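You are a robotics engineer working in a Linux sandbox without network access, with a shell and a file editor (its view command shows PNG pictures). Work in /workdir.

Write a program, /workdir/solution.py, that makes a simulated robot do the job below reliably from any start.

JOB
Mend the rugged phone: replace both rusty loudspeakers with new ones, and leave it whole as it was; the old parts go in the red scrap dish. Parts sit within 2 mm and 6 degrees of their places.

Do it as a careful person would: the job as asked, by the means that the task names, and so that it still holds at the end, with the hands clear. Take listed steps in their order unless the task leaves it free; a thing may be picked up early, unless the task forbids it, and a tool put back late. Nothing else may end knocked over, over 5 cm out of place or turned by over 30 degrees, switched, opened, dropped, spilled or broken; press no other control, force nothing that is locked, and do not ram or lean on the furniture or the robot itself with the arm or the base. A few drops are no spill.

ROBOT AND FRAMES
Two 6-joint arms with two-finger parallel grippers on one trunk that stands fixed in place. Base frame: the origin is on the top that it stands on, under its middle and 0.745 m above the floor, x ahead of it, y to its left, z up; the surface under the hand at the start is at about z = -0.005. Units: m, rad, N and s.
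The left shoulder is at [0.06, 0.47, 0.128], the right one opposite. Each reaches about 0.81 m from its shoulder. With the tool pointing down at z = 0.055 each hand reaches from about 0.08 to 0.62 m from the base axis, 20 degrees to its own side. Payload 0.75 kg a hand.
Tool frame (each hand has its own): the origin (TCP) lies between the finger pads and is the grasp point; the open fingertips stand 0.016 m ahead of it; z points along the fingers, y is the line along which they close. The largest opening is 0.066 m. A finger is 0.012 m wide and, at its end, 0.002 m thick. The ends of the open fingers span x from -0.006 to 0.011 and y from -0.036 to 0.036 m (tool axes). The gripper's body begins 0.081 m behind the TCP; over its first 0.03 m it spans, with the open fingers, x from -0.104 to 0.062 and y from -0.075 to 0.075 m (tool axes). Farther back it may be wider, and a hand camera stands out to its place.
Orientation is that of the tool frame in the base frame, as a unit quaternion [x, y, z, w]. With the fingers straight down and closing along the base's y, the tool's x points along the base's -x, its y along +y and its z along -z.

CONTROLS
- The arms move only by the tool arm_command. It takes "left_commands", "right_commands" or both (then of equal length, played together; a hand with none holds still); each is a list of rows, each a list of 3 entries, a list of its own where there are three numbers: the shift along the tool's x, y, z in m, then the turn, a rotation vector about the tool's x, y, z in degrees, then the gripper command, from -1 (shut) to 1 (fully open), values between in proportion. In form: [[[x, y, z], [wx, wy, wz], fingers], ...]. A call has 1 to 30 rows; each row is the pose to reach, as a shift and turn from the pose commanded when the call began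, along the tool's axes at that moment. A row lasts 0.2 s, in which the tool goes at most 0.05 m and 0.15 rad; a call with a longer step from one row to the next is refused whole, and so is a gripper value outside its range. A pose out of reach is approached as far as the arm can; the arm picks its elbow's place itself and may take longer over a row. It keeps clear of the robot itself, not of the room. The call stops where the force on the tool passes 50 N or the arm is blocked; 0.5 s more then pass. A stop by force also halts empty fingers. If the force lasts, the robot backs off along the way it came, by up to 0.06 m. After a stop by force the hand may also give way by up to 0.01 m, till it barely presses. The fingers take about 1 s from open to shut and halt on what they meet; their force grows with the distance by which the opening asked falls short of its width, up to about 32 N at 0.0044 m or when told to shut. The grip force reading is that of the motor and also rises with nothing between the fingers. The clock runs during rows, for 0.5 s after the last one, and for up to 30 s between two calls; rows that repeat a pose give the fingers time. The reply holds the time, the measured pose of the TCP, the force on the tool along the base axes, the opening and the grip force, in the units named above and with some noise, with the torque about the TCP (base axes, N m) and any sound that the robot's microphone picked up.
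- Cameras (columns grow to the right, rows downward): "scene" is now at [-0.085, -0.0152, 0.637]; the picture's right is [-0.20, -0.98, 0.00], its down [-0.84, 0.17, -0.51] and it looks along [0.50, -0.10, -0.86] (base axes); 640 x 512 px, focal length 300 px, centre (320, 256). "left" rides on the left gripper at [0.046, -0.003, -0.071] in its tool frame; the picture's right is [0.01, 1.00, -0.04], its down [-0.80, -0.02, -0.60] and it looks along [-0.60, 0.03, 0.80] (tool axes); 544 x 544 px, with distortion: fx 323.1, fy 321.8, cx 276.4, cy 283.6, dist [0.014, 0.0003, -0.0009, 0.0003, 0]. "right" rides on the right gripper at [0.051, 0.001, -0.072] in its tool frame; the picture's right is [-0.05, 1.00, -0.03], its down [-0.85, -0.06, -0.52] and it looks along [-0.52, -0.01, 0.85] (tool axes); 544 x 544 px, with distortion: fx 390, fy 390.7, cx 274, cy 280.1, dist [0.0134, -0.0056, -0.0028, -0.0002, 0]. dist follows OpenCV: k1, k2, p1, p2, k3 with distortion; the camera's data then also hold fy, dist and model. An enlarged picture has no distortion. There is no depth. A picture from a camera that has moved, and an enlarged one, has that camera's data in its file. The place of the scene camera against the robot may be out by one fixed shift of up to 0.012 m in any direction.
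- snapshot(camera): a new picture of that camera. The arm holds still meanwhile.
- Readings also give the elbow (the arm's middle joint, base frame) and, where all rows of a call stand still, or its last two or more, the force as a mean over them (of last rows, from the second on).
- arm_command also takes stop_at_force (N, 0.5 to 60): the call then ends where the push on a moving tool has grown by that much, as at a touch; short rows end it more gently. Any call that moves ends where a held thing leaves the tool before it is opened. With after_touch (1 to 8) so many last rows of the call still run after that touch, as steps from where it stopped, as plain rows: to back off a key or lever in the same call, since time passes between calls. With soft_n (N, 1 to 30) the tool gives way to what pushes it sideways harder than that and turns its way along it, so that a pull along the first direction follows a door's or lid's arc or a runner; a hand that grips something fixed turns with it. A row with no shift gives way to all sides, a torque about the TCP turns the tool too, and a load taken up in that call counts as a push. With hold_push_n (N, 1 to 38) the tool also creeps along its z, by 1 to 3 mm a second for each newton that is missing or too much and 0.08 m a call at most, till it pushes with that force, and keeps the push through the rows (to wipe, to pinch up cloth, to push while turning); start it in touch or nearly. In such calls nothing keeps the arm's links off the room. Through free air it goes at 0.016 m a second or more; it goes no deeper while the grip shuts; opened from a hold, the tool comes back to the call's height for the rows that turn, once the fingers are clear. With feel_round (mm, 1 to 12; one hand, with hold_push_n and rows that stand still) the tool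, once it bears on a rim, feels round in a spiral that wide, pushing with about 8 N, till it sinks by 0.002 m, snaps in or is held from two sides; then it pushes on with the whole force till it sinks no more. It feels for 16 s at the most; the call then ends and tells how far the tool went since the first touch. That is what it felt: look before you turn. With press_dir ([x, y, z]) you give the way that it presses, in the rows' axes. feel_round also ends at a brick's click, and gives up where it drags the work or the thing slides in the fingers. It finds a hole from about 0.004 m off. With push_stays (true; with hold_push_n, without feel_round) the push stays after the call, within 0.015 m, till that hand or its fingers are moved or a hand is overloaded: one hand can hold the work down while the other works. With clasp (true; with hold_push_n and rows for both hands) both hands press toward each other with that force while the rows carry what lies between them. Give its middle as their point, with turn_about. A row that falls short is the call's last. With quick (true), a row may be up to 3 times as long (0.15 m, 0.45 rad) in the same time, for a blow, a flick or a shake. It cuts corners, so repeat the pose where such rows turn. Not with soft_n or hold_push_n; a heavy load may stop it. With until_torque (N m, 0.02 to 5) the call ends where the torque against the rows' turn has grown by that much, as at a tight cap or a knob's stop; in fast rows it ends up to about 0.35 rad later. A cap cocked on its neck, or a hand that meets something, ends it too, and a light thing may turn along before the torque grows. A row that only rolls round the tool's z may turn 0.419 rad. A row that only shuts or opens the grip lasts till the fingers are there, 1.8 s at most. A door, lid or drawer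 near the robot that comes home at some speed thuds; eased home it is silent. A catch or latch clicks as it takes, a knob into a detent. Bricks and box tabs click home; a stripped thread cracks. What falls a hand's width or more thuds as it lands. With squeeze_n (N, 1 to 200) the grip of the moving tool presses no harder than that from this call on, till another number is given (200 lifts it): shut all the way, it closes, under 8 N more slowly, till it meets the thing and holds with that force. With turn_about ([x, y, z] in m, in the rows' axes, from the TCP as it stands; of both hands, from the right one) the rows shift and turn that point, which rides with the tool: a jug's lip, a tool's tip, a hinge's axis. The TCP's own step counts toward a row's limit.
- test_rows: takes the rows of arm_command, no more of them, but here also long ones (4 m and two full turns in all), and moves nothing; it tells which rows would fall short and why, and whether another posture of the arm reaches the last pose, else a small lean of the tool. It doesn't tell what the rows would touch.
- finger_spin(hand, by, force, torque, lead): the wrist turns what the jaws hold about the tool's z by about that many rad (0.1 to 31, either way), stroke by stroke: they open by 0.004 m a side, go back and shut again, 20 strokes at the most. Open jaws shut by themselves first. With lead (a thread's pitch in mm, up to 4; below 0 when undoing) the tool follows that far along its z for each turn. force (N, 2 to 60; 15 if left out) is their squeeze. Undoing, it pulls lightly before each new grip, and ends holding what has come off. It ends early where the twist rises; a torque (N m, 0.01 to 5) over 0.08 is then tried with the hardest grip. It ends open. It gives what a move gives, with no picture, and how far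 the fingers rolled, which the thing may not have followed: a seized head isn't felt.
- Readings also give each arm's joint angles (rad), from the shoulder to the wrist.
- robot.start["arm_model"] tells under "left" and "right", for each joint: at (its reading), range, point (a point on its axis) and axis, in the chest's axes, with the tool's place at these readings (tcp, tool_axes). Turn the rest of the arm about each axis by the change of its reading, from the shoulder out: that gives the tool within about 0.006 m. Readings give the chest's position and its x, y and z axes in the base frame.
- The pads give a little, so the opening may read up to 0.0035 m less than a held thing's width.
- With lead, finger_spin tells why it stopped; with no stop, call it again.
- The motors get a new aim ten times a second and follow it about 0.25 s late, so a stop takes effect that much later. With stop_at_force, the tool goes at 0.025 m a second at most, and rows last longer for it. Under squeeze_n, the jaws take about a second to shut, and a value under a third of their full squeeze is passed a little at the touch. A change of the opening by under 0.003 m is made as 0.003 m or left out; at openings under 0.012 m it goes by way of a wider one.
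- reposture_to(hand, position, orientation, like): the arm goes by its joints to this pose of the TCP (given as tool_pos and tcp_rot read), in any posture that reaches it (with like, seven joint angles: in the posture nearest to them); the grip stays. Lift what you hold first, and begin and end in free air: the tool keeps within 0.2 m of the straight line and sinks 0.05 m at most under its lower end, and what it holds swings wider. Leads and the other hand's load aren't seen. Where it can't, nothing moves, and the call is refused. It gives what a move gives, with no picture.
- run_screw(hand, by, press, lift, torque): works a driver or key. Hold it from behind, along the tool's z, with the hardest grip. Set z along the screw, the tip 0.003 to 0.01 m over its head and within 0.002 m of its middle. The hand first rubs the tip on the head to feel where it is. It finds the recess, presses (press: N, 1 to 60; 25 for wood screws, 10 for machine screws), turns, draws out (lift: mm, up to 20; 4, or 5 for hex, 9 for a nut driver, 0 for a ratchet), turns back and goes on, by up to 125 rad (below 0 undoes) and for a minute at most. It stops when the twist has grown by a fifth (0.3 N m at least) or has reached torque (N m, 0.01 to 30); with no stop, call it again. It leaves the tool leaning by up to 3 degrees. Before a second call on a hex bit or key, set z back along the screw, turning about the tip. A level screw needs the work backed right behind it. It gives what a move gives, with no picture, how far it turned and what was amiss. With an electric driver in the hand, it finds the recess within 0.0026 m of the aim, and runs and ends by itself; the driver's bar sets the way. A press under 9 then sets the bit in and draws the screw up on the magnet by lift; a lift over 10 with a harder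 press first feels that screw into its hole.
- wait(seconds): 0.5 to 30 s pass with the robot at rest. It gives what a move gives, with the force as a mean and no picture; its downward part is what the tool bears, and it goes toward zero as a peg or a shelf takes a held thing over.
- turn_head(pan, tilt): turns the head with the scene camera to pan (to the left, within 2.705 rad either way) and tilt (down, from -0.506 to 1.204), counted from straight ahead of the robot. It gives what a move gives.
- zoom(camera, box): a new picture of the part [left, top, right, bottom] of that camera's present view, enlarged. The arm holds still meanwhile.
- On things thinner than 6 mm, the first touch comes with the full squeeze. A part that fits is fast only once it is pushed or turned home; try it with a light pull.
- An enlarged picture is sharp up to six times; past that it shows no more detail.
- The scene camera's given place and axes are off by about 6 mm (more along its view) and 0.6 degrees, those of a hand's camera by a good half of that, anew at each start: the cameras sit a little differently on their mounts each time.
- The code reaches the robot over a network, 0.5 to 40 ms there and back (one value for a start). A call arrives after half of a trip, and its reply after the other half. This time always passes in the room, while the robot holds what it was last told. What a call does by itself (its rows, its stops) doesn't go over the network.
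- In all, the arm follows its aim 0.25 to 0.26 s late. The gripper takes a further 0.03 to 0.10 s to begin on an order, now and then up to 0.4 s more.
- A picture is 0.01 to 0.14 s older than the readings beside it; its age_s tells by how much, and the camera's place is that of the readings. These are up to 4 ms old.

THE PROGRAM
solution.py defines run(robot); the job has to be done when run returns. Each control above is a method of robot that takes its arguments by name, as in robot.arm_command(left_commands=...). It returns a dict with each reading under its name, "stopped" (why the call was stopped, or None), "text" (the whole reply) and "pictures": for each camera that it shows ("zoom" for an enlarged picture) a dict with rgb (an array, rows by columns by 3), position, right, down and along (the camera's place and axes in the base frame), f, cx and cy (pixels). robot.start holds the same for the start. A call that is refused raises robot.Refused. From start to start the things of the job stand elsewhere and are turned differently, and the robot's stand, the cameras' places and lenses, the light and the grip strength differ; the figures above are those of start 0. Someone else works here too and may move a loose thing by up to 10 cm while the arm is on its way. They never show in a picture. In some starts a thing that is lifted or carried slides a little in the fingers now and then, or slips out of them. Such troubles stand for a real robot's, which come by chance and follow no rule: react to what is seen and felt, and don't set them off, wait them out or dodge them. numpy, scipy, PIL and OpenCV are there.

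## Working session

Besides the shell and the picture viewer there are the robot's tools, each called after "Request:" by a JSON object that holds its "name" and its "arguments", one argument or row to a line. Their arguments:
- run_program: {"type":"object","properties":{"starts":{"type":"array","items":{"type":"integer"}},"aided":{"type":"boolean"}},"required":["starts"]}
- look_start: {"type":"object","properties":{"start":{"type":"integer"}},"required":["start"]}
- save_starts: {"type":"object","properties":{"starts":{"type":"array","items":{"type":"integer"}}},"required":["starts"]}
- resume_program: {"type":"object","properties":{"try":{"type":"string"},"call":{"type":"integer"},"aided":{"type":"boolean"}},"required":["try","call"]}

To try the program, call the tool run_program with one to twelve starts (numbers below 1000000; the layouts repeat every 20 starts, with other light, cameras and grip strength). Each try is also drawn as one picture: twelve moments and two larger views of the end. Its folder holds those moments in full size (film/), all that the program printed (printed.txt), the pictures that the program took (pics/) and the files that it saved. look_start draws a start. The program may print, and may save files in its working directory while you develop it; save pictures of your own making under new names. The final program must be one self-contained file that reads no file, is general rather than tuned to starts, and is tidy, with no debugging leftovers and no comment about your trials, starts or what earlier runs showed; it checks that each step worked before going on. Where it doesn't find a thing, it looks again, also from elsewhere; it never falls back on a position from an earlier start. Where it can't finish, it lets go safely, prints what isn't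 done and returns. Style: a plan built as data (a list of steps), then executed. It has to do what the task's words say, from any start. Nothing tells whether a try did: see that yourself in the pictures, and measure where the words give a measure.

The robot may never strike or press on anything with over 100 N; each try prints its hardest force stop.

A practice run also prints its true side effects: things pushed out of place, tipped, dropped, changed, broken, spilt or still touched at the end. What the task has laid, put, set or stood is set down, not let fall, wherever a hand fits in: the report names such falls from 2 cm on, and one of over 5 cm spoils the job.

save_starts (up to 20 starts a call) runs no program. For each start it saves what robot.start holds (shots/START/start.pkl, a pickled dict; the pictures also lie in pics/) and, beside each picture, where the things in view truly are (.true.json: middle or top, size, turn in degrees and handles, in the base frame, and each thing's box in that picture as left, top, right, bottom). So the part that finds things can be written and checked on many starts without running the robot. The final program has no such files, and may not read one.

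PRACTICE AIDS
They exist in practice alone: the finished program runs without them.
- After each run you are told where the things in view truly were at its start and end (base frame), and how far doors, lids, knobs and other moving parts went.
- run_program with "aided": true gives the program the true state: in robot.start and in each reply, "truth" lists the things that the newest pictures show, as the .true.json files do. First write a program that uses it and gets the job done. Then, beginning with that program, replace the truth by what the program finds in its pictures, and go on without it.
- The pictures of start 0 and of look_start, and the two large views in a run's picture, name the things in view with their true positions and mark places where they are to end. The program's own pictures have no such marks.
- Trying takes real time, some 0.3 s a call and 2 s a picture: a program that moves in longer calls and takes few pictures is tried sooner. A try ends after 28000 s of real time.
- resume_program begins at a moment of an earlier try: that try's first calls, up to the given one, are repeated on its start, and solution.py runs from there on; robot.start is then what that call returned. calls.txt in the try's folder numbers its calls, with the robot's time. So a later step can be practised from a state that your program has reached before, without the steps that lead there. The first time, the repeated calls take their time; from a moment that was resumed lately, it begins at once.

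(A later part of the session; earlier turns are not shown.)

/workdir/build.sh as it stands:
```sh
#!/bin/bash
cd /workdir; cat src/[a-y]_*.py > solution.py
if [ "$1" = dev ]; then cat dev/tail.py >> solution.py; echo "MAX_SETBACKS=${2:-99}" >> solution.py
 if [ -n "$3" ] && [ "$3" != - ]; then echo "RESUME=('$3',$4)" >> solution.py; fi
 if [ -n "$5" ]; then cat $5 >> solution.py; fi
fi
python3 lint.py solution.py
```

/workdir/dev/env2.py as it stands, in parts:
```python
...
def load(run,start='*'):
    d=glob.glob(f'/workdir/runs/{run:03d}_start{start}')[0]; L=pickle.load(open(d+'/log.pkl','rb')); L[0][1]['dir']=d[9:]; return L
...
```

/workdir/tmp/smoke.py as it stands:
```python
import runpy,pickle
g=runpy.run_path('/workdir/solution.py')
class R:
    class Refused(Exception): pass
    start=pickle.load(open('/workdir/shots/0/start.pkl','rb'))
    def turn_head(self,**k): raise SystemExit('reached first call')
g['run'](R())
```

```bash
cd /workdir && W=230 ./tr 49 115 close_phone | grep -v '^[0-9]* c[0-9]' | head -90
```

```text
373 == close_phone
375 m110 scene COVER 1.0 [2.9 -2.9 -4.4 0.7 -0.4 0 ]
377 m111 scene PHONE 0.97 [2.5 -2.7 6.5 -0.3 0 0 ]
377 - pick_up left cover 0 16
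380 m112 left COVER 1.0 [-8. -7.5 -14.4 -0.4 0.6 0.8]
383 m113 left COVER 1.0 [2. -2.2 0.7 -0.6 -0.2 0.3]
384 settle 0 [0.6 1.2 -0.2] [-0.3 -0.2 -0.3]
385 m114 left COVER 1.0 [0.6 0.1 0.3 -0.2 0 0.2]
386 settle 0 [-0.1 0.5 0.4] [0 0 0.1]
387 m115 left COVER 1.0 [0.6 -0.3 0.2 0 -0.1 0.1]
388 grasp w 0.0538 of 54.6 hold [0 0.5 -0.3 0 0.1 0.2] head 0 lean 16 q [ 0.5 -0.1 2.5 -0.3 0.9 2.3]
390 m116 left COVER 1.0 [0.1 0.1 0.5 0.1 0 -0.6]
395 m117 left COVER 1.0 [0.2 0.7 9.1 -0.6 -10.2 0.9]
395 m118 left PHONE 0.84 [2.3 10.1 19.6 -0.2 0.9 1.5]
395 - insert left 
397 m119 left COVER 1.0 [0.1 0 0 -0.1 -0.1 0 ]
397 m120 left PHONE 0.96 [3.5 -1.6 -4.7 -0.1 -0.2 -0.2]
399 m121 left COVER 1.0 [-0.5 -0.5 -4.6 0.7 -0.6 -0.6]
399 m122 left PHONE 1.0 [0.3 -0.6 0.6 -0.2 -0.2 -0.5]
412 settle 12 [-2.9 -3.7 -0.4] [0.5 -1.3 0.2]
413 m123 left COVER 1.0 [0 0 -0.2 -0.1 0.2 0 ]
413 m124 left PHONE 0.99 [0.5 0.7 0.1 0 -0.1 0.2]
416 settle 3 [0.3 0 -0.9] [-0.1 0.1 -0.2]
417 m125 left COVER 1.0 [0 0 0 0.1 0 0 ]
417 m126 left PHONE 0.99 [-0.6 -0.2 0.3 -0.1 -0.2 0 ]
424 settle 7 [0 0.3 1. ] [-0.2 0.2 0.1]
425 m127 left COVER 1.0 [0 0 0 0 0 -0.]
425 m128 left PHONE 1.0 [0.3 -0.2 0 0 -0.1 -0.1]
431 lower 56.4/2 54.7/1 53.8/2 53.1/2 52.4/4 52.1/10
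432 m129 left COVER 1.0 [0.1 0 0.7 0 -0.7 0 ]
432 m130 left PHONE 0.9 [0.1 0.2 -0.1 0 -0.2 0 ]
432 seat_error [0.3 0.5 1.1 0.5 -0.4 0.1]
434 - press_home left cover 40
437 settle 0 [-0.2 -0.4 1.8] [-0.1 -0.1 -0.1]
438 m131 left COVER 1.0 [0 -3.6 -2.3 -1. 0.4 0.4]
439 settle 1 [1.1 0.5 0.9] [-0.3 0.1 0 ]
440 m132 left COVER 1.0 [-0.4 0.2 -0.3 0 0.1 0.1]
446 lower 58.4/2 57.1/3 54.2/2 53.2/3 53.1/7
449 !! ['heard: snap'] 
450 press 53.0/9 52.8/14 51.8/16 51.5/28
452 !! ['heard: pop'] 
453 SETBACK the cover does not sit right
455 == close_phone
459 m133 scene COVER 1.0 [-2.8 -7.5 4. -0.4 -0.2 -1.4]
461 m134 scene PHONE 0.99 [-3.2 -11. 2.8 -0.6 0 -1. ]
461 - pick_up left cover 0 0
463 m135 left COVER 1.0 [7.7 5.9 2.5 0.2 -0.4 0.8]
466 m136 left COVER 1.0 [-1.3 0.4 -0.7 0.1 0.2 0.1]
467 settle 0 [-0.5 0.7 0.9] [-0.1 0.1 0.1]
468 m137 left COVER 1.0 [-0.5 0.2 -0.3 -0.1 0.1 0 ]
470 settle 1 [-0.1 0.5 0.5] [0 0.2 0 ]
471 m138 left COVER 1.0 [-0.5 0.4 0.4 0 0 0.1]
472 grasp w 0.0536 of 54.6 hold [-0.1 -0.6 -0.1 0 0.2 0.1] head 0 lean 0 q [0.9 0.1 2.1 0 0.9 -0.9]
474 m139 left COVER 1.0 [0.4 -0.2 0.7 0.2 0 0.3]
478 m140 left COVER 1.0 [0.1 0 -0.1 0 0 0 ]
478 m141 left PHONE 0.94 [5.3 5.8 -1.1 -0.5 0.4 1. ]
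478 - insert left 
480 m142 left COVER 0.94 [-0.1 0 0 -0.1 0 0 ]
480 m143 left PHONE 1.0 [0.4 0.8 0.3 0.3 -0.2 0 ]
482 m144 left COVER 1.0 [0 0 0 0 0 0.]
482 m145 left PHONE 0.98 [0.3 0.6 -0.2 0.1 0.1 0 ]
484 settle 1 [0.2 0 -0.3] [-0.4 0.4 0.2]
485 m146 left COVER 1.0 [0.1 0 -0.1 0.1 0 0 ]
485 m147 left PHONE 1.0 [-0.1 0.4 0.1 0.2 -0.1 0 ]
490 lower 46.9/1 46.2/1 45.7/5 45.0/5 44.9/10
491 m148 left COVER 1.0 [0 0 0.5 -0.1 -0.5 0 ]
491 m149 left PHONE 0.96 [-0.9 -0.2 -0.3 0 0 0.1]
491 seat_error [0.7 0.3 0.7 0.1 -0.2 -0.2]
493 - press_home left cover 40
496 settle 0 [0 0.5 1.5] [0 0.3 0.1]
497 m150 left COVER 1.0 [0.2 -2.7 -1.5 -0.4 0.1 -0.4]
498 settle 1 [0.9 0.4 1.1] [-0.2 0 -0.3]
499 m151 left COVER 1.0 [-0.1 0 0.2 0.1 0 0.1]
504 lower 55.9/2 53.5/2 53.2/7 53.0/12
506 !! ['heard: snap'] 
507 press 53.0/12 52.1/14 51.7/25
510 == close_phone
514 m152 scene COVER 1.0 [-3.4 -7.1 1.8 -0.3 0 -0.9]
```

```bash
cd /workdir && W=150 ./tr 49 127 | grep -v '^[0-9]* c[0-9]' | grep -A22 -B3 'SETBACK' | grep -v settle | head -70
```

```text
247 m68 right NEW 0.98 [-0.3 -0.5 0 0.2 0.1 -0.2]
247 - lay_down right 
250 !! [] stopped in row 10 (right hand): the held thing left the tool; the commanded pose is now the measured one
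250 SETBACK stopped in row 10 (right hand): the held thing left the tool; the commanded pose is now the measured one
252 == fit_speaker 1
256 m69 scene PHONE 0.97 [1.2 -4.4 6.3 -0.3 0.4 0 ]
257 m70 scene NEW 1.0 [3.1 6.5 11.4 0.7 0 -0.1]
258 m71 scene NEW 0.96 [5.1 9.9 -24. 2.3 0 13.2]
258 - pick_up right new loudspeaker 0 0
262 m72 right NEW 0.96 [-8.2 -0.1 -6.9 -0.4 -0.3 0 ]
265 m73 right NEW 0.96 [-1.1 0.5 -0.4 0.2 0 0 ]
268 m74 right NEW 0.96 [-0.6 0.5 0.1 0 0.1 0.1]
272 m75 right NEW 0.97 [-0.2 -0.2 0.1 0.3 0 -0.1]
273 grasp w 0.0279 of 29.0 hold [-0.3 0.5 -0.6 0.3 0 -0.1] head 0 lean 0 q [1. 0.5 1.6 0 1.1 0.2]
275 m76 right NEW 1.0 [-0.1 0.5 0 0.1 0.1 0.1]
275 - lay_down right 
278 !! [] stopped in row 6 (right hand): the held thing left the tool; the commanded pose is now the measured one
278 SETBACK stopped in row 6 (right hand): the held thing left the tool; the commanded pose is now the measured one
280 == fit_speaker 1
284 m77 scene PHONE 0.98 [1.3 -4.4 6.4 -0.3 0.3 0 ]
285 m78 scene NEW 1.0 [3. 6.6 12. 0.9 0.1 -0.1]
286 m79 scene NEW 0.96 [9. 7.4 -25.4 1.2 -0.7 11.9]
286 - pick_up right new loudspeaker 0 0
290 m80 right NEW 0.96 [-8.5 -1.2 0.4 0.7 0.4 -0.1]
293 m81 right NEW 0.97 [-0.8 -0.4 -0.4 -0.4 -0.7 0.2]
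295 m82 right NEW 0.97 [-0.6 -0.2 0 -0.1 0.8 0.1]
299 m83 right NEW 0.96 [-0.3 0.2 -0.1 0 -0.2 -0.1]
300 grasp w 0.0279 of 29.0 hold [-0.4 0.3 -0.6 0 0.1 -0.2] head 0 lean 0 q [1.1 0.5 1.6 0 1. 0.6]
302 m84 right NEW 0.99 [0.2 0.3 0.2 0.3 -0.1 0 ]
302 - lay_down right 
315 lower 34.3/2 32.6/1 30.9/2 29.0/2 26.3/1 23.5/1 22.5/2 22.5/7
318 == fit_speaker 1
322 m85 scene PHONE 0.97 [1.2 -4.3 6.1 -0.3 0.4 0 ]
323 m86 scene NEW 1.0 [3.3 6.4 11.5 0.7 0 0.1]
324 m87 scene NEW 0.96 [5.4 4.7 5.3 1. -0.6 -0.3]
324 - pick_up left new loudspeaker 0 0
328 m88 left NEW 0.96 [-7.7 -11.3 -2.2 1.6 -0.9 -3.5]
331 m89 left NEW 0.96 [0.6 0.1 -0.3 -0.3 -0.1 -0.1]
```

```bash
cd /workdir && python3 - <<'E'
import pickle,numpy as np
L=pickle.load(open('runs/049_start115/log.pkl','rb'))
for i in range(441,456):
    c,kw,r=L[i]
    print(i,c,len(kw.get('left_commands',[])),r.get('t'),r.get('left_tool_pos'),r.get('left_ft_force'),r.get('left_width'),[l for l in r['text'].split('\n') if l.startswith('heard')])
E
grep -l "does not sit right" runs/04*/printed.txt; grep -c "heard: pop" runs/04[2-9]*/trace.txt | grep -v ':1$'
```

```text
441 arm_command 1 457.0 [0.2331, 0.159, 0.0599] [-1.5, 2.9, 0.8] 0.0 []
442 arm_command 1 457.7 [0.2332, 0.1583, 0.0584] [0.9, 0.1, 1.5] 0.0 []
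443 arm_command 1 458.5 [0.2332, 0.1584, 0.0571] [0.2, 0.2, 2.6] 0.0 []
444 arm_command 1 459.2 [0.2327, 0.159, 0.0542] [0.0, -0.1, 1.8] 0.0 []
445 arm_command 1 459.9 [0.2325, 0.1591, 0.0532] [-0.1, -0.3, 3.3] 0.0 []
446 arm_command 1 460.7 [0.2326, 0.1589, 0.0531] [-1.0, 1.6, 6.9] 0.0 []
447 arm_command 2 461.6 [0.2324, 0.159, 0.053] [0.1, 1.4, 9.1] 0.0 []
448 arm_command 2 462.6 [0.2323, 0.159, 0.0528] [0.2, 0.1, 13.5] 0.0 []
449 arm_command 2 463.5 [0.2327, 0.1588, 0.0518] [0.1, -0.2, 15.7] 0.0 ['heard: snap']
450 arm_command 4 464.8 [0.2327, 0.1587, 0.0515] [1.4, -3.5, 28.1] 0.0 []
451 arm_command 2 465.7 [0.2328, 0.1589, 0.0519] [-0.1, 1.0, 2.4] 0.0 []
452 arm_command 3 466.9 [0.2324, 0.1593, 0.0636] [0.5, -0.4, -3.6] 0.0 ['heard: pop']
453 arm_command 1 468.4 [0.2327, 0.1588, 0.064] [0.1, -2.2, -2.8] 0.0659 []
454 arm_command 2 469.4 [0.2326, 0.1587, 0.0643] [0.8, -1.9, 0.2] 0.0659 []
455 arm_command 3 470.5 [0.2325, 0.1588, 0.0738] [0.1, -0.5, -2.8] 0.0659 []
runs/042_start101/printed.txt
runs/049_start115/printed.txt
runs/042_start101/trace.txt:3
runs/044_start101/trace.txt:11
runs/046_start100/trace.txt:0
runs/046_start101/trace.txt:0
runs/046_start106/trace.txt:0
runs/046_start109/trace.txt:0
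runs/046_start112/trace.txt:0
runs/046_start115/trace.txt:0
runs/046_start117/trace.txt:0
runs/046_start118/trace.txt:0
runs/049_start115/trace.txt:2
```

```bash
cd /workdir; grep -n -E "heard|press |SETBACK" runs/044_start101/trace.txt | cut -c1-200 | head -60; grep -n -E "heard|press |SETBACK" runs/042_start101/trace.txt | cut -c1-200 | head -20
```

```text
34:453 !! ['heard: snap'] 
35:453    press 60.5/8
46:474 !! ['heard: pop'] 
70:522 !! ['heard: snap'] 
71:522    press 62.6/8
72:527    press 62.6/7 62.5/11 62.4/16 62.4/17 62.3/20
83:550 !! ['heard: pop'] 
101:581 !! ['heard: snap'] 
103:581    press 
104:582 !! ['heard: pop'] 
133:640 !! ['heard: snap'] 
134:640    press 62.2/7
145:666 !! ['heard: pop'] 
164:709 !! ['heard: snap'] 
165:709    press 62.2/6
176:730 !! ['heard: pop'] 
197:766 !! ['heard: snap'] 
198:766    press 62.3/12
199:770    press 62.3/11 62.3/12 62.3/18 62.3/21
210:793 !! ['heard: pop'] 
231:828 !! ['heard: snap'] 
232:828    press 63.6/8 62.5/13
243:847 !! ['heard: pop'] 
261:879 !! ['heard: snap'] 
263:880    press 
274:906 !! ['heard: pop'] 
293:948 !! ['heard: snap'] 
294:948    press 62.4/7
305:970 !! ['heard: pop'] 
325:1002 !! ['heard: snap'] 
327:1002    press 
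328:1008    press 62.5/9 62.4/12 62.4/14 62.4/18 62.3/19 62.3/22
339:1038 !! ['heard: pop'] 
359:1077 !! ['heard: snap'] 
361:1077    press 
372:1097 !! ['heard: pop'] 
391:1130 !! ['heard: snap'] 
392:1130    press 62.3/9
28:36 !! ['heard: pop'] 
144:296    press 54.2/9 53.9/15
198:379    press 57.7/9 57.7/13 57.7/17
247:453 !! ['heard: snap'] 
249:453    press 
250:455 !! ['heard: pop'] 
251:456 SETBACK the cover does not sit right
281:505 !! ['heard: snap'] 
283:505    press 
284:507 !! ['heard: pop'] 
285:508 SETBACK the cover does not sit right
315:558 !! ['heard: snap'] 
317:559    press 
```

```bash
cd /workdir && cat tmp/drop.py
```

```text
# forced drops in mid-carry
_rng=np.random.default_rng(); _drop={'left':3,'at':None}
_g=Arm.grasp
def _gr(self,thing,*a):
    _g(self,thing,*a)
    _drop['at']=None
    if _drop['left'] and _rng.random()<(.5 if thing.small else .25): _drop['at']=_rng.uniform(.02,.2); _drop['go']=0
Arm.grasp=_gr
_cm=Arm.command
def _command(self,rows):
    if self.load and self.opening==0 and _drop['at'] and len(rows)>3:
        P=np.array([np.zeros(6)]+list(rows))[:,:3]*MM; c=_drop['go']+np.cumsum(np.linalg.norm(np.diff(P,axis=0),axis=1)); _drop['go']=c[-1]
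        k=int(np.searchsorted(c,_drop['at']))
        if k<len(rows):
            _drop['at']=None; _drop['left']-=1; rows=(list(rows)+[rows[-1]]*3)[:k+4]; w=float(self.read('width')); name=self.load.name
            self.link.call("arm_command", **{f"{self.side}_commands": [[list(r[:3]*MM),list(r[3:]),-1 if j<k else min(1,2*(w+.008)/OPEN-1)] for j,r in enumerate(rows)]})
            _cm(self,[np.zeros(6)]); self.aim=self.tip()
            raise Setback(f"DROP {name} left the tool {(self.tip()[:3,3]*1e3).round()}")
    _cm(self,rows)
Arm.command=_command
```

```bash
cd /workdir && cp -r src dev/v6 && ./build.sh dev 14 - 0 tmp/drop.py && cd /tmp/sm && python3 /workdir/tmp/smoke.py 2>&1 | tail -2
```

```text
reached first call
```

Request:
{"name": "run_program", "arguments": {
  "starts": [135,136,137,138,139,140,141,142,143,144],
  "aided": true
}}

```text
start 135: the program ran to its end; ended at 561 s after 545 calls; force stops 0; side effects: none; picture: runs/050_start135/film.png
truly, at the start (base frame, m): clamped rugged phone middle [0.238, 0.164, 0.014], turned -106.0 degrees; new loudspeaker middle [0.28, -0.092, 0.01], turned 91.0 degrees; new loudspeaker middle [0.205, -0.099, 0.01], turned 100.0 degrees; phone back cover middle [0.238, 0.164, 0.029], turned -106.0 degrees; red scrap dish top [0.2, -0.204, 0.003], turned 47.0 degrees; rugged phone leaflet middle [0.483, 0.113, 0.116], turned -84.0 degrees; phone job board middle [0.234, 0.045, 0.0], turned -84.0 degrees; red scrap dish middle [0.2, -0.204, 0.007], turned 47.0 degrees
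truly, at the end (base frame, m): clamped rugged phone middle [0.238, 0.165, 0.014], turned -106.0 degrees; phone back cover middle [0.238, 0.165, 0.029], turned -106.0 degrees; rusty loudspeaker middle [0.192, -0.217, 0.007], turned -133.0 degrees; rusty loudspeaker middle [0.213, -0.191, 0.007], turned -133.0 degrees; red scrap dish top [0.2, -0.204, 0.003], turned 47.0 degrees; lead box middle [0.139, -0.652, 0.016], turned 8.0 degrees; wrapped phone middle [0.304, -0.689, 0.002], turned 4.0 degrees; red scrap dish middle [0.2, -0.204, 0.007], turned 47.0 degrees; teal mailer left inner wall middle [0.14, -0.74, -0.006], turned to 0.0 degrees (shut 90.0, open 0.0); teal mailer left back ear middle [0.23, -0.8, -0.006], turned to 0.0 degrees (shut 90.0, open 0.0); teal mailer left lid wing middle [0.318, -0.799, -0.006], turned to 0.0 degrees (shut 90.0, open 0.0); teal mailer left outer wall middle [0.146, -0.802, -0.006], turned to -0.0 degrees (shut 90.0, open 0.0); rugged phone leaflet middle [0.483, 0.113, 0.116], turned -84.0 degrees; phone job board middle [0.234, 0.045, 0.0], turned -84.0 degrees
truly, parts that move: teal mailer left inner wall turns from 90 (shut) to 0 (open) degrees: 0 at the start, 0 to 0 on the way, 0 at the end; teal mailer left wall top turns from 90 (shut) to 0 (open) degrees: 0 at the start, 0 to 0 on the way, 0 at the end; teal mailer left back ear turns from 90 (shut) to 0 (open) degrees: 0 at the start, 0 to 0 on the way, 0 at the end; teal mailer left lid wing turns from 90 (shut) to 0 (open) degrees: 0 at the start, 0 to 0 on the way, 0 at the end; teal mailer left outer wall turns from 90 (shut) to 0 (open) degrees: -0 at the start, -0 to -0 on the way, -0 at the end; teal mailer left front ear turns from 90 (shut) to 0 (open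) degrees: -0 at the start, -0 to -0 on the way, -0 at the end
Setback: DROP rusty loudspeaker left the tool [225.  58.  53.].
Setback: DROP rusty loudspeaker left the tool [170. -58.  52.].
Setback: DROP rusty loudspeaker left the tool [169. -61.  35.].
The phone is mended.

start 136: the program ran to its end; ended at 523 s after 504 calls; force stops 0; side effects: none; picture: runs/050_start136/film.png
truly, at the start (base frame, m): clamped rugged phone middle [0.356, 0.076, 0.021], turned -84.0 degrees; new loudspeaker middle [0.342, -0.064, 0.016], turned -86.0 degrees; new loudspeaker middle [0.276, -0.074, 0.016], turned -77.0 degrees; phone back cover middle [0.356, 0.076, 0.036], turned -84.0 degrees; red scrap dish top [0.316, -0.166, 0.009], turned 116.0 degrees; red scrap dish middle [0.316, -0.166, 0.013], turned 116.0 degrees; phone job board middle [0.295, 0.056, 0.006], turned -81.0 degrees; rugged phone leaflet middle [0.582, 0.061, 0.125], turned -90.0 degrees
truly, at the end (base frame, m): clamped rugged phone middle [0.356, 0.076, 0.021], turned -84.0 degrees; phone back cover middle [0.356, 0.076, 0.036], turned -84.0 degrees; rusty loudspeaker middle [0.302, -0.174, 0.013], turned -154.0 degrees; rusty loudspeaker middle [0.337, -0.159, 0.013], turned 26.0 degrees; red scrap dish top [0.316, -0.166, 0.009], turned 116.0 degrees; lead box middle [0.151, -0.66, 0.022], turned -32.0 degrees; wrapped phone middle [0.359, -0.734, 0.008], turned 32.0 degrees; red scrap dish middle [0.316, -0.166, 0.013], turned 116.0 degrees; teal mailer left inner wall middle [0.179, -0.753, 0.001], turned to 0.0 degrees (shut 90.0, open 0.0); teal mailer left back ear middle [0.265, -0.818, 0.001], turned to 0.0 degrees (shut 90.0, open 0.0); teal mailer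 left lid wing middle [0.352, -0.824, 0.001], turned to 0.0 degrees (shut 90.0, open 0.0); phone job board middle [0.295, 0.056, 0.006], turned -81.0 degrees
truly, parts that move: teal mailer left inner wall turns from 90 (shut) to 0 (open) degrees: 0 at the start, 0 to 0 on the way, 0 at the end; teal mailer left wall top turns from 90 (shut) to 0 (open) degrees: 0 at the start, 0 to 0 on the way, 0 at the end; teal mailer left outer wall turns from 90 (shut) to 0 (open) degrees: -0 at the start, -0 to -0 on the way, -0 at the end; teal mailer left back ear turns from 90 (shut) to 0 (open) degrees: 0 at the start, 0 to 0 on the way, 0 at the end; teal mailer left lid wing turns from 90 (shut) to 0 (open) degrees: 0 at the start, 0 to 0 on the way, 0 at the end
Setback: stopped in row 8 (left hand): the held thing left the tool; the commanded pose is now the measured one.
Setback: DROP new loudspeaker left the tool [290.  25.  61.].
The phone is mended.

start 137: the program ran to its end; ended at 480 s after 460 calls; force stops 0; side effects: none; picture: runs/050_start137/film.png
truly, at the start (base frame, m): clamped rugged phone middle [0.284, 0.069, 0.018], turned -75.0 degrees; new loudspeaker middle [0.273, -0.14, 0.013], turned 83.0 degrees; new loudspeaker middle [0.197, -0.138, 0.013], turned 92.0 degrees; phone back cover middle [0.284, 0.069, 0.032], turned -75.0 degrees; red scrap dish top [0.123, -0.111, 0.006], turned 88.0 degrees; rugged phone leaflet middle [0.497, -0.081, 0.118], turned -94.0 degrees; phone job board middle [0.245, 0.004, 0.003], turned -92.0 degrees; red scrap dish middle [0.123, -0.111, 0.009], turned 88.0 degrees
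truly, at the end (base frame, m): clamped rugged phone middle [0.284, 0.069, 0.018], turned -75.0 degrees; phone back cover middle [0.284, 0.069, 0.032], turned -75.0 degrees; rusty loudspeaker middle [0.118, -0.141, 0.01], turned -92.0 degrees; rusty loudspeaker middle [0.117, -0.098, 0.01], turned 104.0 degrees; red scrap dish top [0.123, -0.112, 0.006], turned 88.0 degrees; red scrap dish middle [0.123, -0.112, 0.009], turned 88.0 degrees
truly, parts that move: teal mailer left inner wall turns from 90 (shut) to 0 (open) degrees: 0 at the start, 0 to 0 on the way, 0 at the end; teal mailer left back ear turns from 90 (shut) to 0 (open) degrees: 0 at the start, 0 to 0 on the way, 0 at the end
Setback: DROP cover left the tool [292. 115.  69.].
Setback: DROP rusty loudspeaker left the tool [168. -38.  53.].
Setback: DROP rusty loudspeaker left the tool [126. -96.  20.].
The phone is mended.

start 138: the program ran to its end; ended at 554 s after 525 calls; force stops 0; side effects: none; picture: runs/050_start138/film.png
truly, at the start (base frame, m): clamped rugged phone middle [0.294, 0.124, 0.021], turned -99.0 degrees; new loudspeaker middle [0.295, -0.105, 0.016], turned -99.0 degrees; new loudspeaker middle [0.218, -0.1, 0.016], turned -90.0 degrees; phone back cover middle [0.294, 0.124, 0.037], turned -99.0 degrees; red scrap dish top [0.3, -0.212, 0.009], turned 176.0 degrees; red scrap dish middle [0.3, -0.212, 0.013], turned 176.0 degrees; phone job board middle [0.273, 0.042, 0.005], turned -94.0 degrees; rugged phone leaflet middle [0.544, 0.138, 0.121], turned -99.0 degrees
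truly, at the end (base frame, m): clamped rugged phone middle [0.294, 0.124, 0.021], turned -99.0 degrees; phone back cover middle [0.294, 0.124, 0.037], turned -99.0 degrees; rusty loudspeaker middle [0.3, -0.226, 0.013], turned -94.0 degrees; rusty loudspeaker middle [0.303, -0.196, 0.013], turned 86.0 degrees; red scrap dish top [0.3, -0.213, 0.009], turned 176.0 degrees; wrapped phone middle [0.228, -0.648, 0.007], turned -18.0 degrees; red scrap dish middle [0.3, -0.213, 0.013], turned 176.0 degrees; lead box middle [0.063, -0.642, 0.009], turned -4.0 degrees; rugged phone leaflet middle [0.544, 0.138, 0.121], turned -99.0 degrees; phone job board middle [0.273, 0.042, 0.005], turned -94.0 degrees
truly, parts that move: teal mailer left inner wall turns from 90 (shut) to 0 (open) degrees: 0 at the start, 0 to 0 on the way, 0 at the end; teal mailer left lid wing turns from 90 (shut) to 0 (open) degrees: 0 at the start, 0 to 0 on the way, 0 at the end; teal mailer left back ear turns from 90 (shut) to 0 (open) degrees: 0 at the start, 0 to 0 on the way, 0 at the end; teal mailer left outer wall turns from 90 (shut) to 0 (open) degrees: -0 at the start, -0 to -0 on the way, -0 at the end
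Setback: DROP rusty loudspeaker left the tool [253. -44.  58.].
Setback: DROP rusty loudspeaker left the tool [253. -60.  56.].
Setback: DROP rusty loudspeaker left the tool [272. -67.  57.].
The phone is mended.

start 139: the program ran to its end; ended at 568 s after 567 calls; force stops 0; side effects: none; picture: runs/050_start139/film.png
truly, at the start (base frame, m): clamped rugged phone middle [0.346, 0.094, 0.013], turned -93.0 degrees; new loudspeaker middle [0.377, -0.065, 0.008], turned -81.0 degrees; new loudspeaker middle [0.307, -0.077, 0.008], turned 104.0 degrees; phone back cover middle [0.346, 0.094, 0.027], turned -93.0 degrees; red scrap dish top [0.413, -0.147, 0.002], turned -160.0 degrees; red scrap dish middle [0.413, -0.147, 0.005], turned -160.0 degrees; rugged phone leaflet middle [0.559, 0.157, 0.117], turned -79.0 degrees; phone job board middle [0.324, 0.062, -0.002], turned -80.0 degrees
truly, at the end (base frame, m): clamped rugged phone middle [0.346, 0.094, 0.013], turned -93.0 degrees; phone back cover middle [0.346, 0.094, 0.027], turned -93.0 degrees; rusty loudspeaker middle [0.397, -0.149, 0.005], turned 21.0 degrees; rusty loudspeaker middle [0.43, -0.139, 0.005], turned 21.0 degrees; red scrap dish top [0.413, -0.147, 0.002], turned -160.0 degrees; lead box middle [0.303, -0.64, 0.014], turned 5.0 degrees; wrapped phone middle [0.428, -0.661, 0.001], turned 43.0 degrees; teal mailer left inner wall middle [0.288, -0.725, -0.007], turned to 0.0 degrees (shut 90.0, open 0.0); teal mailer left wall top middle [0.293, -0.755, -0.007], turned to 0.0 degrees (shut 90.0, open 0.0); teal mailer left outer wall middle [0.299, -0.786, -0.007], turned to -0.0 degrees (shut 90.0, open 0.0); teal mailer left back ear middle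 [0.382, -0.779, -0.007], turned to 0.0 degrees (shut 90.0, open 0.0); red scrap dish middle [0.413, -0.147, 0.005], turned -160.0 degrees; rugged phone leaflet middle [0.559, 0.157, 0.117], turned -79.0 degrees; phone job board middle [0.324, 0.062, -0.002], turned -80.0 degrees
truly, parts that move: teal mailer left inner wall turns from 90 (shut) to 0 (open) degrees: 0 at the start, 0 to 0 on the way, 0 at the end; teal mailer left back ear turns from 90 (shut) to 0 (open) degrees: 0 at the start, 0 to 0 on the way, 0 at the end; teal mailer left wall top turns from 90 (shut) to 0 (open) degrees: 0 at the start, 0 to 0 on the way, 0 at the end; teal mailer left outer wall turns from 90 (shut) to 0 (open) degrees: -0 at the start, -0 to -0 on the way, -0 at the end; teal mailer left front ear turns from 90 (shut) to 0 (open) degrees: -0 at the start, -0 to -0 on the way, -0 at the end
Setback: DROP rusty loudspeaker left the tool [393.  47.  59.].
Setback: DROP rusty loudspeaker left the tool [434. -25.  58.].
Setback: DROP rusty loudspeaker left the tool [447. -65.  54.].
Setback: the rusty loudspeaker is not where it was.
The phone is mended.

start 140: the program ran to its end; ended at 484 s after 471 calls; force stops 0; side effects: none; picture: runs/050_start140/film.png
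truly, at the start (base frame, m): clamped rugged phone middle [0.229, 0.09, 0.017], turned -114.0 degrees; new loudspeaker middle [0.225, -0.119, 0.011], turned -96.0 degrees; new loudspeaker middle [0.142, -0.109, 0.011], turned -79.0 degrees; phone back cover middle [0.229, 0.09, 0.032], turned -114.0 degrees; red scrap dish top [0.138, -0.189, 0.004], turned -99.0 degrees; rugged phone leaflet middle [0.449, 0.006, 0.125], turned -88.0 degrees; phone job board middle [0.198, 0.017, 0.001], turned -91.0 degrees; red scrap dish middle [0.138, -0.189, 0.008], turned -99.0 degrees
truly, at the end (base frame, m): clamped rugged phone middle [0.229, 0.089, 0.017], turned -114.0 degrees; phone back cover middle [0.229, 0.089, 0.032], turned -114.0 degrees; rusty loudspeaker middle [0.136, -0.202, 0.008], turned -99.0 degrees; rusty loudspeaker middle [0.141, -0.173, 0.008], turned -99.0 degrees; red scrap dish top [0.138, -0.189, 0.004], turned -99.0 degrees; lead box middle [0.068, -0.657, 0.034], turned -36.0 degrees; wrapped phone middle [0.202, -0.758, 0.003], turned -10.0 degrees; red scrap dish middle [0.138, -0.189, 0.008], turned -99.0 degrees
truly, parts that move: teal mailer left inner wall turns from 90 (shut) to 0 (open) degrees: 0 at the start, 0 to 0 on the way, 0 at the end; teal mailer left lid wing turns from 90 (shut) to 0 (open) degrees: 0 at the start, 0 to 0 on the way, 0 at the end; teal mailer left back ear turns from 90 (shut) to 0 (open) degrees: 0 at the start, 0 to 0 on the way, 0 at the end
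Setback: DROP rusty loudspeaker left the tool [204. -22.  56.].
Setback: DROP rusty loudspeaker left the tool [157. -36.  51.].
Setback: DROP rusty loudspeaker left the tool [153. -34.  51.].
The phone is mended.

start 141: the program ran to its end; ended at 606 s after 564 calls; force stops 0; side effects: none; picture: runs/050_start141/film.png
truly, at the start (base frame, m): clamped rugged phone middle [0.352, 0.023, 0.02], turned -104.0 degrees; new loudspeaker middle [0.355, -0.095, 0.016], turned 86.0 degrees; new loudspeaker middle [0.278, -0.095, 0.016], turned 95.0 degrees; phone back cover middle [0.352, 0.023, 0.035], turned -104.0 degrees; red scrap dish top [0.288, -0.189, 0.008], turned -52.0 degrees; red scrap dish middle [0.288, -0.189, 0.012], turned -52.0 degrees; phone job board middle [0.321, 0.05, 0.005], turned -89.0 degrees; rugged phone leaflet middle [0.579, 0.037, 0.124], turned -87.0 degrees
truly, at the end (base frame, m): clamped rugged phone middle [0.352, 0.022, 0.02], turned -104.0 degrees; phone back cover middle [0.352, 0.022, 0.035], turned -104.0 degrees; rusty loudspeaker middle [0.274, -0.2, 0.012], turned -142.0 degrees; rusty loudspeaker middle [0.299, -0.18, 0.012], turned 38.0 degrees; red scrap dish top [0.288, -0.189, 0.008], turned -52.0 degrees; wrapped phone middle [0.367, -0.651, 0.006], turned -22.0 degrees; lead box middle [0.114, -0.659, 0.008], turned 37.0 degrees; red scrap dish middle [0.288, -0.189, 0.012], turned -52.0 degrees; teal mailer left inner wall middle [0.154, -0.734, -0.001], turned to 0.0 degrees (shut 90.0, open 0.0); teal mailer left wall top middle [0.155, -0.765, -0.001], turned to 0.0 degrees (shut 90.0, open 0.0); teal mailer left back ear middle [0.238, -0.803, -0.001], turned to 0.0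 degrees (shut 90.0, open 0.0); teal mailer left outer wall middle [0.155, -0.796, -0.001], turned to -0.0 degrees (shut 90.0, open 0.0); teal mailer left lid wing middle [0.326, -0.811, -0.001], turned to 0.0 degrees (shut 90.0, open 0.0); teal mailer left front ear middle [0.072, -0.804, -0.001], turned to -0.0 degrees (shut 90.0, open 0.0); phone job board middle [0.321, 0.05, 0.005], turned -90.0 degrees
truly, parts that move: teal mailer left inner wall turns from 90 (shut) to 0 (open) degrees: 0 at the start, 0 to 0 on the way, 0 at the end; teal mailer left wall top turns from 90 (shut) to 0 (open) degrees: 0 at the start, 0 to 0 on the way, 0 at the end; teal mailer left back ear turns from 90 (shut) to 0 (open) degrees: 0 at the start, 0 to 0 on the way, 0 at the end; teal mailer left outer wall turns from 90 (shut) to 0 (open) degrees: -0 at the start, -0 to -0 on the way, -0 at the end; teal mailer left lid wing turns from 90 (shut) to 0 (open) degrees: 0 at the start, 0 to 0 on the way, 0 at the end; teal mailer left front ear turns from 90 (shut) to 0 (open) degrees: -0 at the start, -0 to -0 on the way, -0 at the end
Setback: DROP rusty loudspeaker left the tool [349. -59.  63.].
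Setback: DROP rusty loudspeaker left the tool [ 349. -146.   68.].
Setback: DROP rusty loudspeaker left the tool [ 317. -172.   45.].
Setback: stopped in row 4 (right hand): the held thing left the tool; the commanded pose is now the measured one.
The phone is mended.

start 142: the program ran to its end; ended at 618 s after 593 calls; force stops 0; side effects: none; picture: runs/050_start142/film.png
truly, at the start (base frame, m): clamped rugged phone middle [0.25, 0.103, 0.022], turned -88.0 degrees; new loudspeaker middle [0.319, -0.108, 0.017], turned -86.0 degrees; new loudspeaker middle [0.25, -0.119, 0.017], turned -77.0 degrees; phone back cover middle [0.25, 0.103, 0.038], turned -88.0 degrees; red scrap dish top [0.303, -0.205, 0.009], turned 104.0 degrees; phone job board middle [0.269, 0.018, 0.006], turned -81.0 degrees; red scrap dish middle [0.303, -0.205, 0.013], turned 104.0 degrees; rugged phone leaflet middle [0.521, 0.105, 0.122], turned -81.0 degrees
truly, at the end (base frame, m): clamped rugged phone middle [0.25, 0.102, 0.022], turned -88.0 degrees; phone back cover middle [0.25, 0.102, 0.038], turned -88.0 degrees; rusty loudspeaker middle [0.289, -0.208, 0.014], turned -166.0 degrees; rusty loudspeaker middle [0.318, -0.201, 0.014], turned 14.0 degrees; red scrap dish top [0.303, -0.205, 0.009], turned 104.0 degrees; lead box middle [0.165, -0.688, 0.01], turned 38.0 degrees; wrapped phone middle [0.346, -0.717, 0.008], turned 4.0 degrees; red scrap dish middle [0.303, -0.205, 0.013], turned 104.0 degrees; teal mailer left inner wall middle [0.181, -0.766, 0.001], turned to 0.0 degrees (shut 90.0, open 0.0); teal mailer left wall top middle [0.184, -0.797, 0.001], turned to 0.0 degrees (shut 90.0, open 0.0); teal mailer left back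 ear middle [0.271, -0.827, 0.001], turned to 0.0 degrees (shut 90.0, open 0.0); teal mailer left outer wall middle [0.187, -0.828, 0.001], turned to -0.0 degrees (shut 90.0, open 0.0); teal mailer left lid wing middle [0.358, -0.827, 0.001], turned to 0.0 degrees (shut 90.0, open 0.0); teal mailer left front ear middle [0.105, -0.843, 0.001], turned to -0.0 degrees (shut 90.0, open 0.0); rugged phone leaflet middle [0.521, 0.105, 0.122], turned -81.0 degrees
truly, parts that move: teal mailer left inner wall turns from 90 (shut) to 0 (open) degrees: 0 at the start, 0 to 0 on the way, 0 at the end; teal mailer left wall top turns from 90 (shut) to 0 (open) degrees: 0 at the start, 0 to 0 on the way, 0 at the end; teal mailer left back ear turns from 90 (shut) to 0 (open) degrees: 0 at the start, 0 to 0 on the way, 0 at the end; teal mailer left outer wall turns from 90 (shut) to 0 (open) degrees: -0 at the start, -0 to -0 on the way, -0 at the end; teal mailer left front ear turns from 90 (shut) to 0 (open) degrees: -0 at the start, -0 to -0 on the way, -0 at the end; teal mailer left lid wing turns from 90 (shut) to 0 (open) degrees: 0 at the start, 0 to 0 on the way, 0 at the end
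Setback: DROP cover left the tool [270. 173.  70.].
Setback: DROP new loudspeaker left the tool [299. -28.  60.].
Setback: DROP new loudspeaker left the tool [256.  94.  57.].
The phone is mended.

start 143: the program ran to its end; ended at 538 s after 545 calls; force stops 0; side effects: none; picture: runs/050_start143/film.png
truly, at the start (base frame, m): clamped rugged phone middle [0.259, 0.112, 0.018], turned -71.0 degrees; new loudspeaker middle [0.288, -0.026, 0.013], turned -81.0 degrees; new loudspeaker middle [0.221, -0.043, 0.013], turned -72.0 degrees; phone back cover middle [0.259, 0.112, 0.032], turned -71.0 degrees; red scrap dish top [0.269, -0.135, 0.007], turned -124.0 degrees; red scrap dish middle [0.269, -0.135, 0.011], turned -124.0 degrees; rugged phone leaflet middle [0.492, 0.094, 0.121], turned -82.0 degrees; phone job board middle [0.228, 0.093, 0.003], turned -76.0 degrees
truly, at the end (base frame, m): clamped rugged phone middle [0.259, 0.112, 0.018], turned -71.0 degrees; phone back cover middle [0.259, 0.112, 0.032], turned -71.0 degrees; rusty loudspeaker middle [0.261, -0.146, 0.011], turned -125.0 degrees; rusty loudspeaker middle [0.283, -0.114, 0.011], turned 55.0 degrees; red scrap dish top [0.269, -0.135, 0.007], turned -124.0 degrees; lead box middle [0.211, -0.607, 0.041], turned -76.0 degrees; wrapped phone middle [0.32, -0.647, 0.006], turned 55.0 degrees; teal mailer left inner wall middle [0.179, -0.696, -0.002], turned to 0.0 degrees (shut 90.0, open 0.0); teal mailer left back ear middle [0.271, -0.753, -0.002], turned to 0.0 degrees (shut 90.0, open 0.0); teal mailer left lid wing middle [0.358, -0.749, -0.002], turned to 0.0 degrees (shut 90.0, open 0.0); teal mailer left outer wall middle [0.187, -0.757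, -0.002], turned to -0.0 degrees (shut 90.0, open 0.0); red scrap dish middle [0.269, -0.135, 0.011], turned -124.0 degrees; phone job board middle [0.228, 0.093, 0.003], turned -76.0 degrees; teal mailer lid middle [0.371, -0.853, -0.002], turned to -0.0 degrees (shut 90.0, open 0.0); rugged phone leaflet middle [0.492, 0.094, 0.121], turned -82.0 degrees
truly, parts that move: teal mailer left inner wall turns from 90 (shut) to 0 (open) degrees: 0 at the start, 0 to 0 on the way, 0 at the end; teal mailer left wall top turns from 90 (shut) to 0 (open) degrees: 0 at the start, 0 to 0 on the way, 0 at the end; teal mailer left back ear turns from 90 (shut) to 0 (open) degrees: 0 at the start, 0 to 0 on the way, 0 at the end; teal mailer left outer wall turns from 90 (shut) to 0 (open) degrees: -0 at the start, -0 to -0 on the way, -0 at the end; teal mailer left lid wing turns from 90 (shut) to 0 (open) degrees: 0 at the start, 0 to 0 on the way, 0 at the end; teal mailer left front ear turns from 90 (shut) to 0 (open) degrees: -0 at the start, -0 to -0 on the way, -0 at the end; teal mailer back wall turns from 90 (shut) to 0 (open) degrees: -0 at the start, -0 to -0 on the way, -0 at the end; teal mailer lid turns from 90 (shut) to 0 (open) degrees: -0 at the start, -0 to -0 on the way, -0 at the end
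Setback: DROP rusty loudspeaker left the tool [180. -36.  55.].
Setback: DROP rusty loudspeaker left the tool [180. -69.  37.].
Setback: DROP rusty loudspeaker left the tool [191. -19.  36.].
The phone is mended.

start 144: the program ran to its end; ended at 556 s after 518 calls; force stops 0; side effects: none; picture: runs/050_start144/film.png
truly, at the start (base frame, m): clamped rugged phone middle [0.305, 0.106, 0.023], turned -105.0 degrees; new loudspeaker middle [0.282, -0.094, 0.018], turned -102.0 degrees; new loudspeaker middle [0.204, -0.079, 0.018], turned 94.0 degrees; phone back cover middle [0.305, 0.106, 0.039], turned -105.0 degrees; red scrap dish top [0.282, -0.206, 0.01], turned 88.0 degrees; red scrap dish middle [0.282, -0.206, 0.014], turned 88.0 degrees; rugged phone leaflet middle [0.519, 0.045, 0.125], turned -98.0 degrees; phone job board middle [0.268, 0.052, 0.006], turned -97.0 degrees
truly, at the end (base frame, m): clamped rugged phone middle [0.305, 0.106, 0.023], turned -105.0 degrees; phone back cover middle [0.305, 0.106, 0.039], turned -105.0 degrees; rusty loudspeaker middle [0.282, -0.217, 0.014], turned 88.0 degrees; rusty loudspeaker middle [0.283, -0.189, 0.014], turned 88.0 degrees; red scrap dish top [0.282, -0.206, 0.01], turned 88.0 degrees; lead box middle [0.084, -0.623, 0.009], turned 51.0 degrees; wrapped phone middle [0.174, -0.693, 0.007], turned -10.0 degrees; red scrap dish middle [0.282, -0.206, 0.014], turned 88.0 degrees; teal mailer left inner wall middle [0.002, -0.703, 0.0], turned to 0.0 degrees (shut 90.0, open 0.0); phone job board middle [0.268, 0.052, 0.006], turned -97.0 degrees
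truly, parts that move: teal mailer left inner wall turns from 90 (shut) to 0 (open) degrees: 0 at the start, 0 to 0 on the way, 0 at the end; teal mailer left back ear turns from 90 (shut) to 0 (open) degrees: 0 at the start, 0 to 0 on the way, 0 at the end; teal mailer left outer wall turns from 90 (shut) to 0 (open) degrees: -0 at the start, -0 to -0 on the way, -0 at the end; teal mailer left lid wing turns from 90 (shut) to 0 (open) degrees: 0 at the start, 0 to 0 on the way, 0 at the end
Setback: DROP cover left the tool [296. 248.  67.].
Setback: the hand does not come to rest at the rusty loudspeaker.
Setback: the hand does not come to rest at the rusty loudspeaker.
Setback: DROP rusty loudspeaker left the tool [228.  34.  58.].
Setback: DROP new loudspeaker left the tool [262. -37.  44.].
The phone is mended.
```

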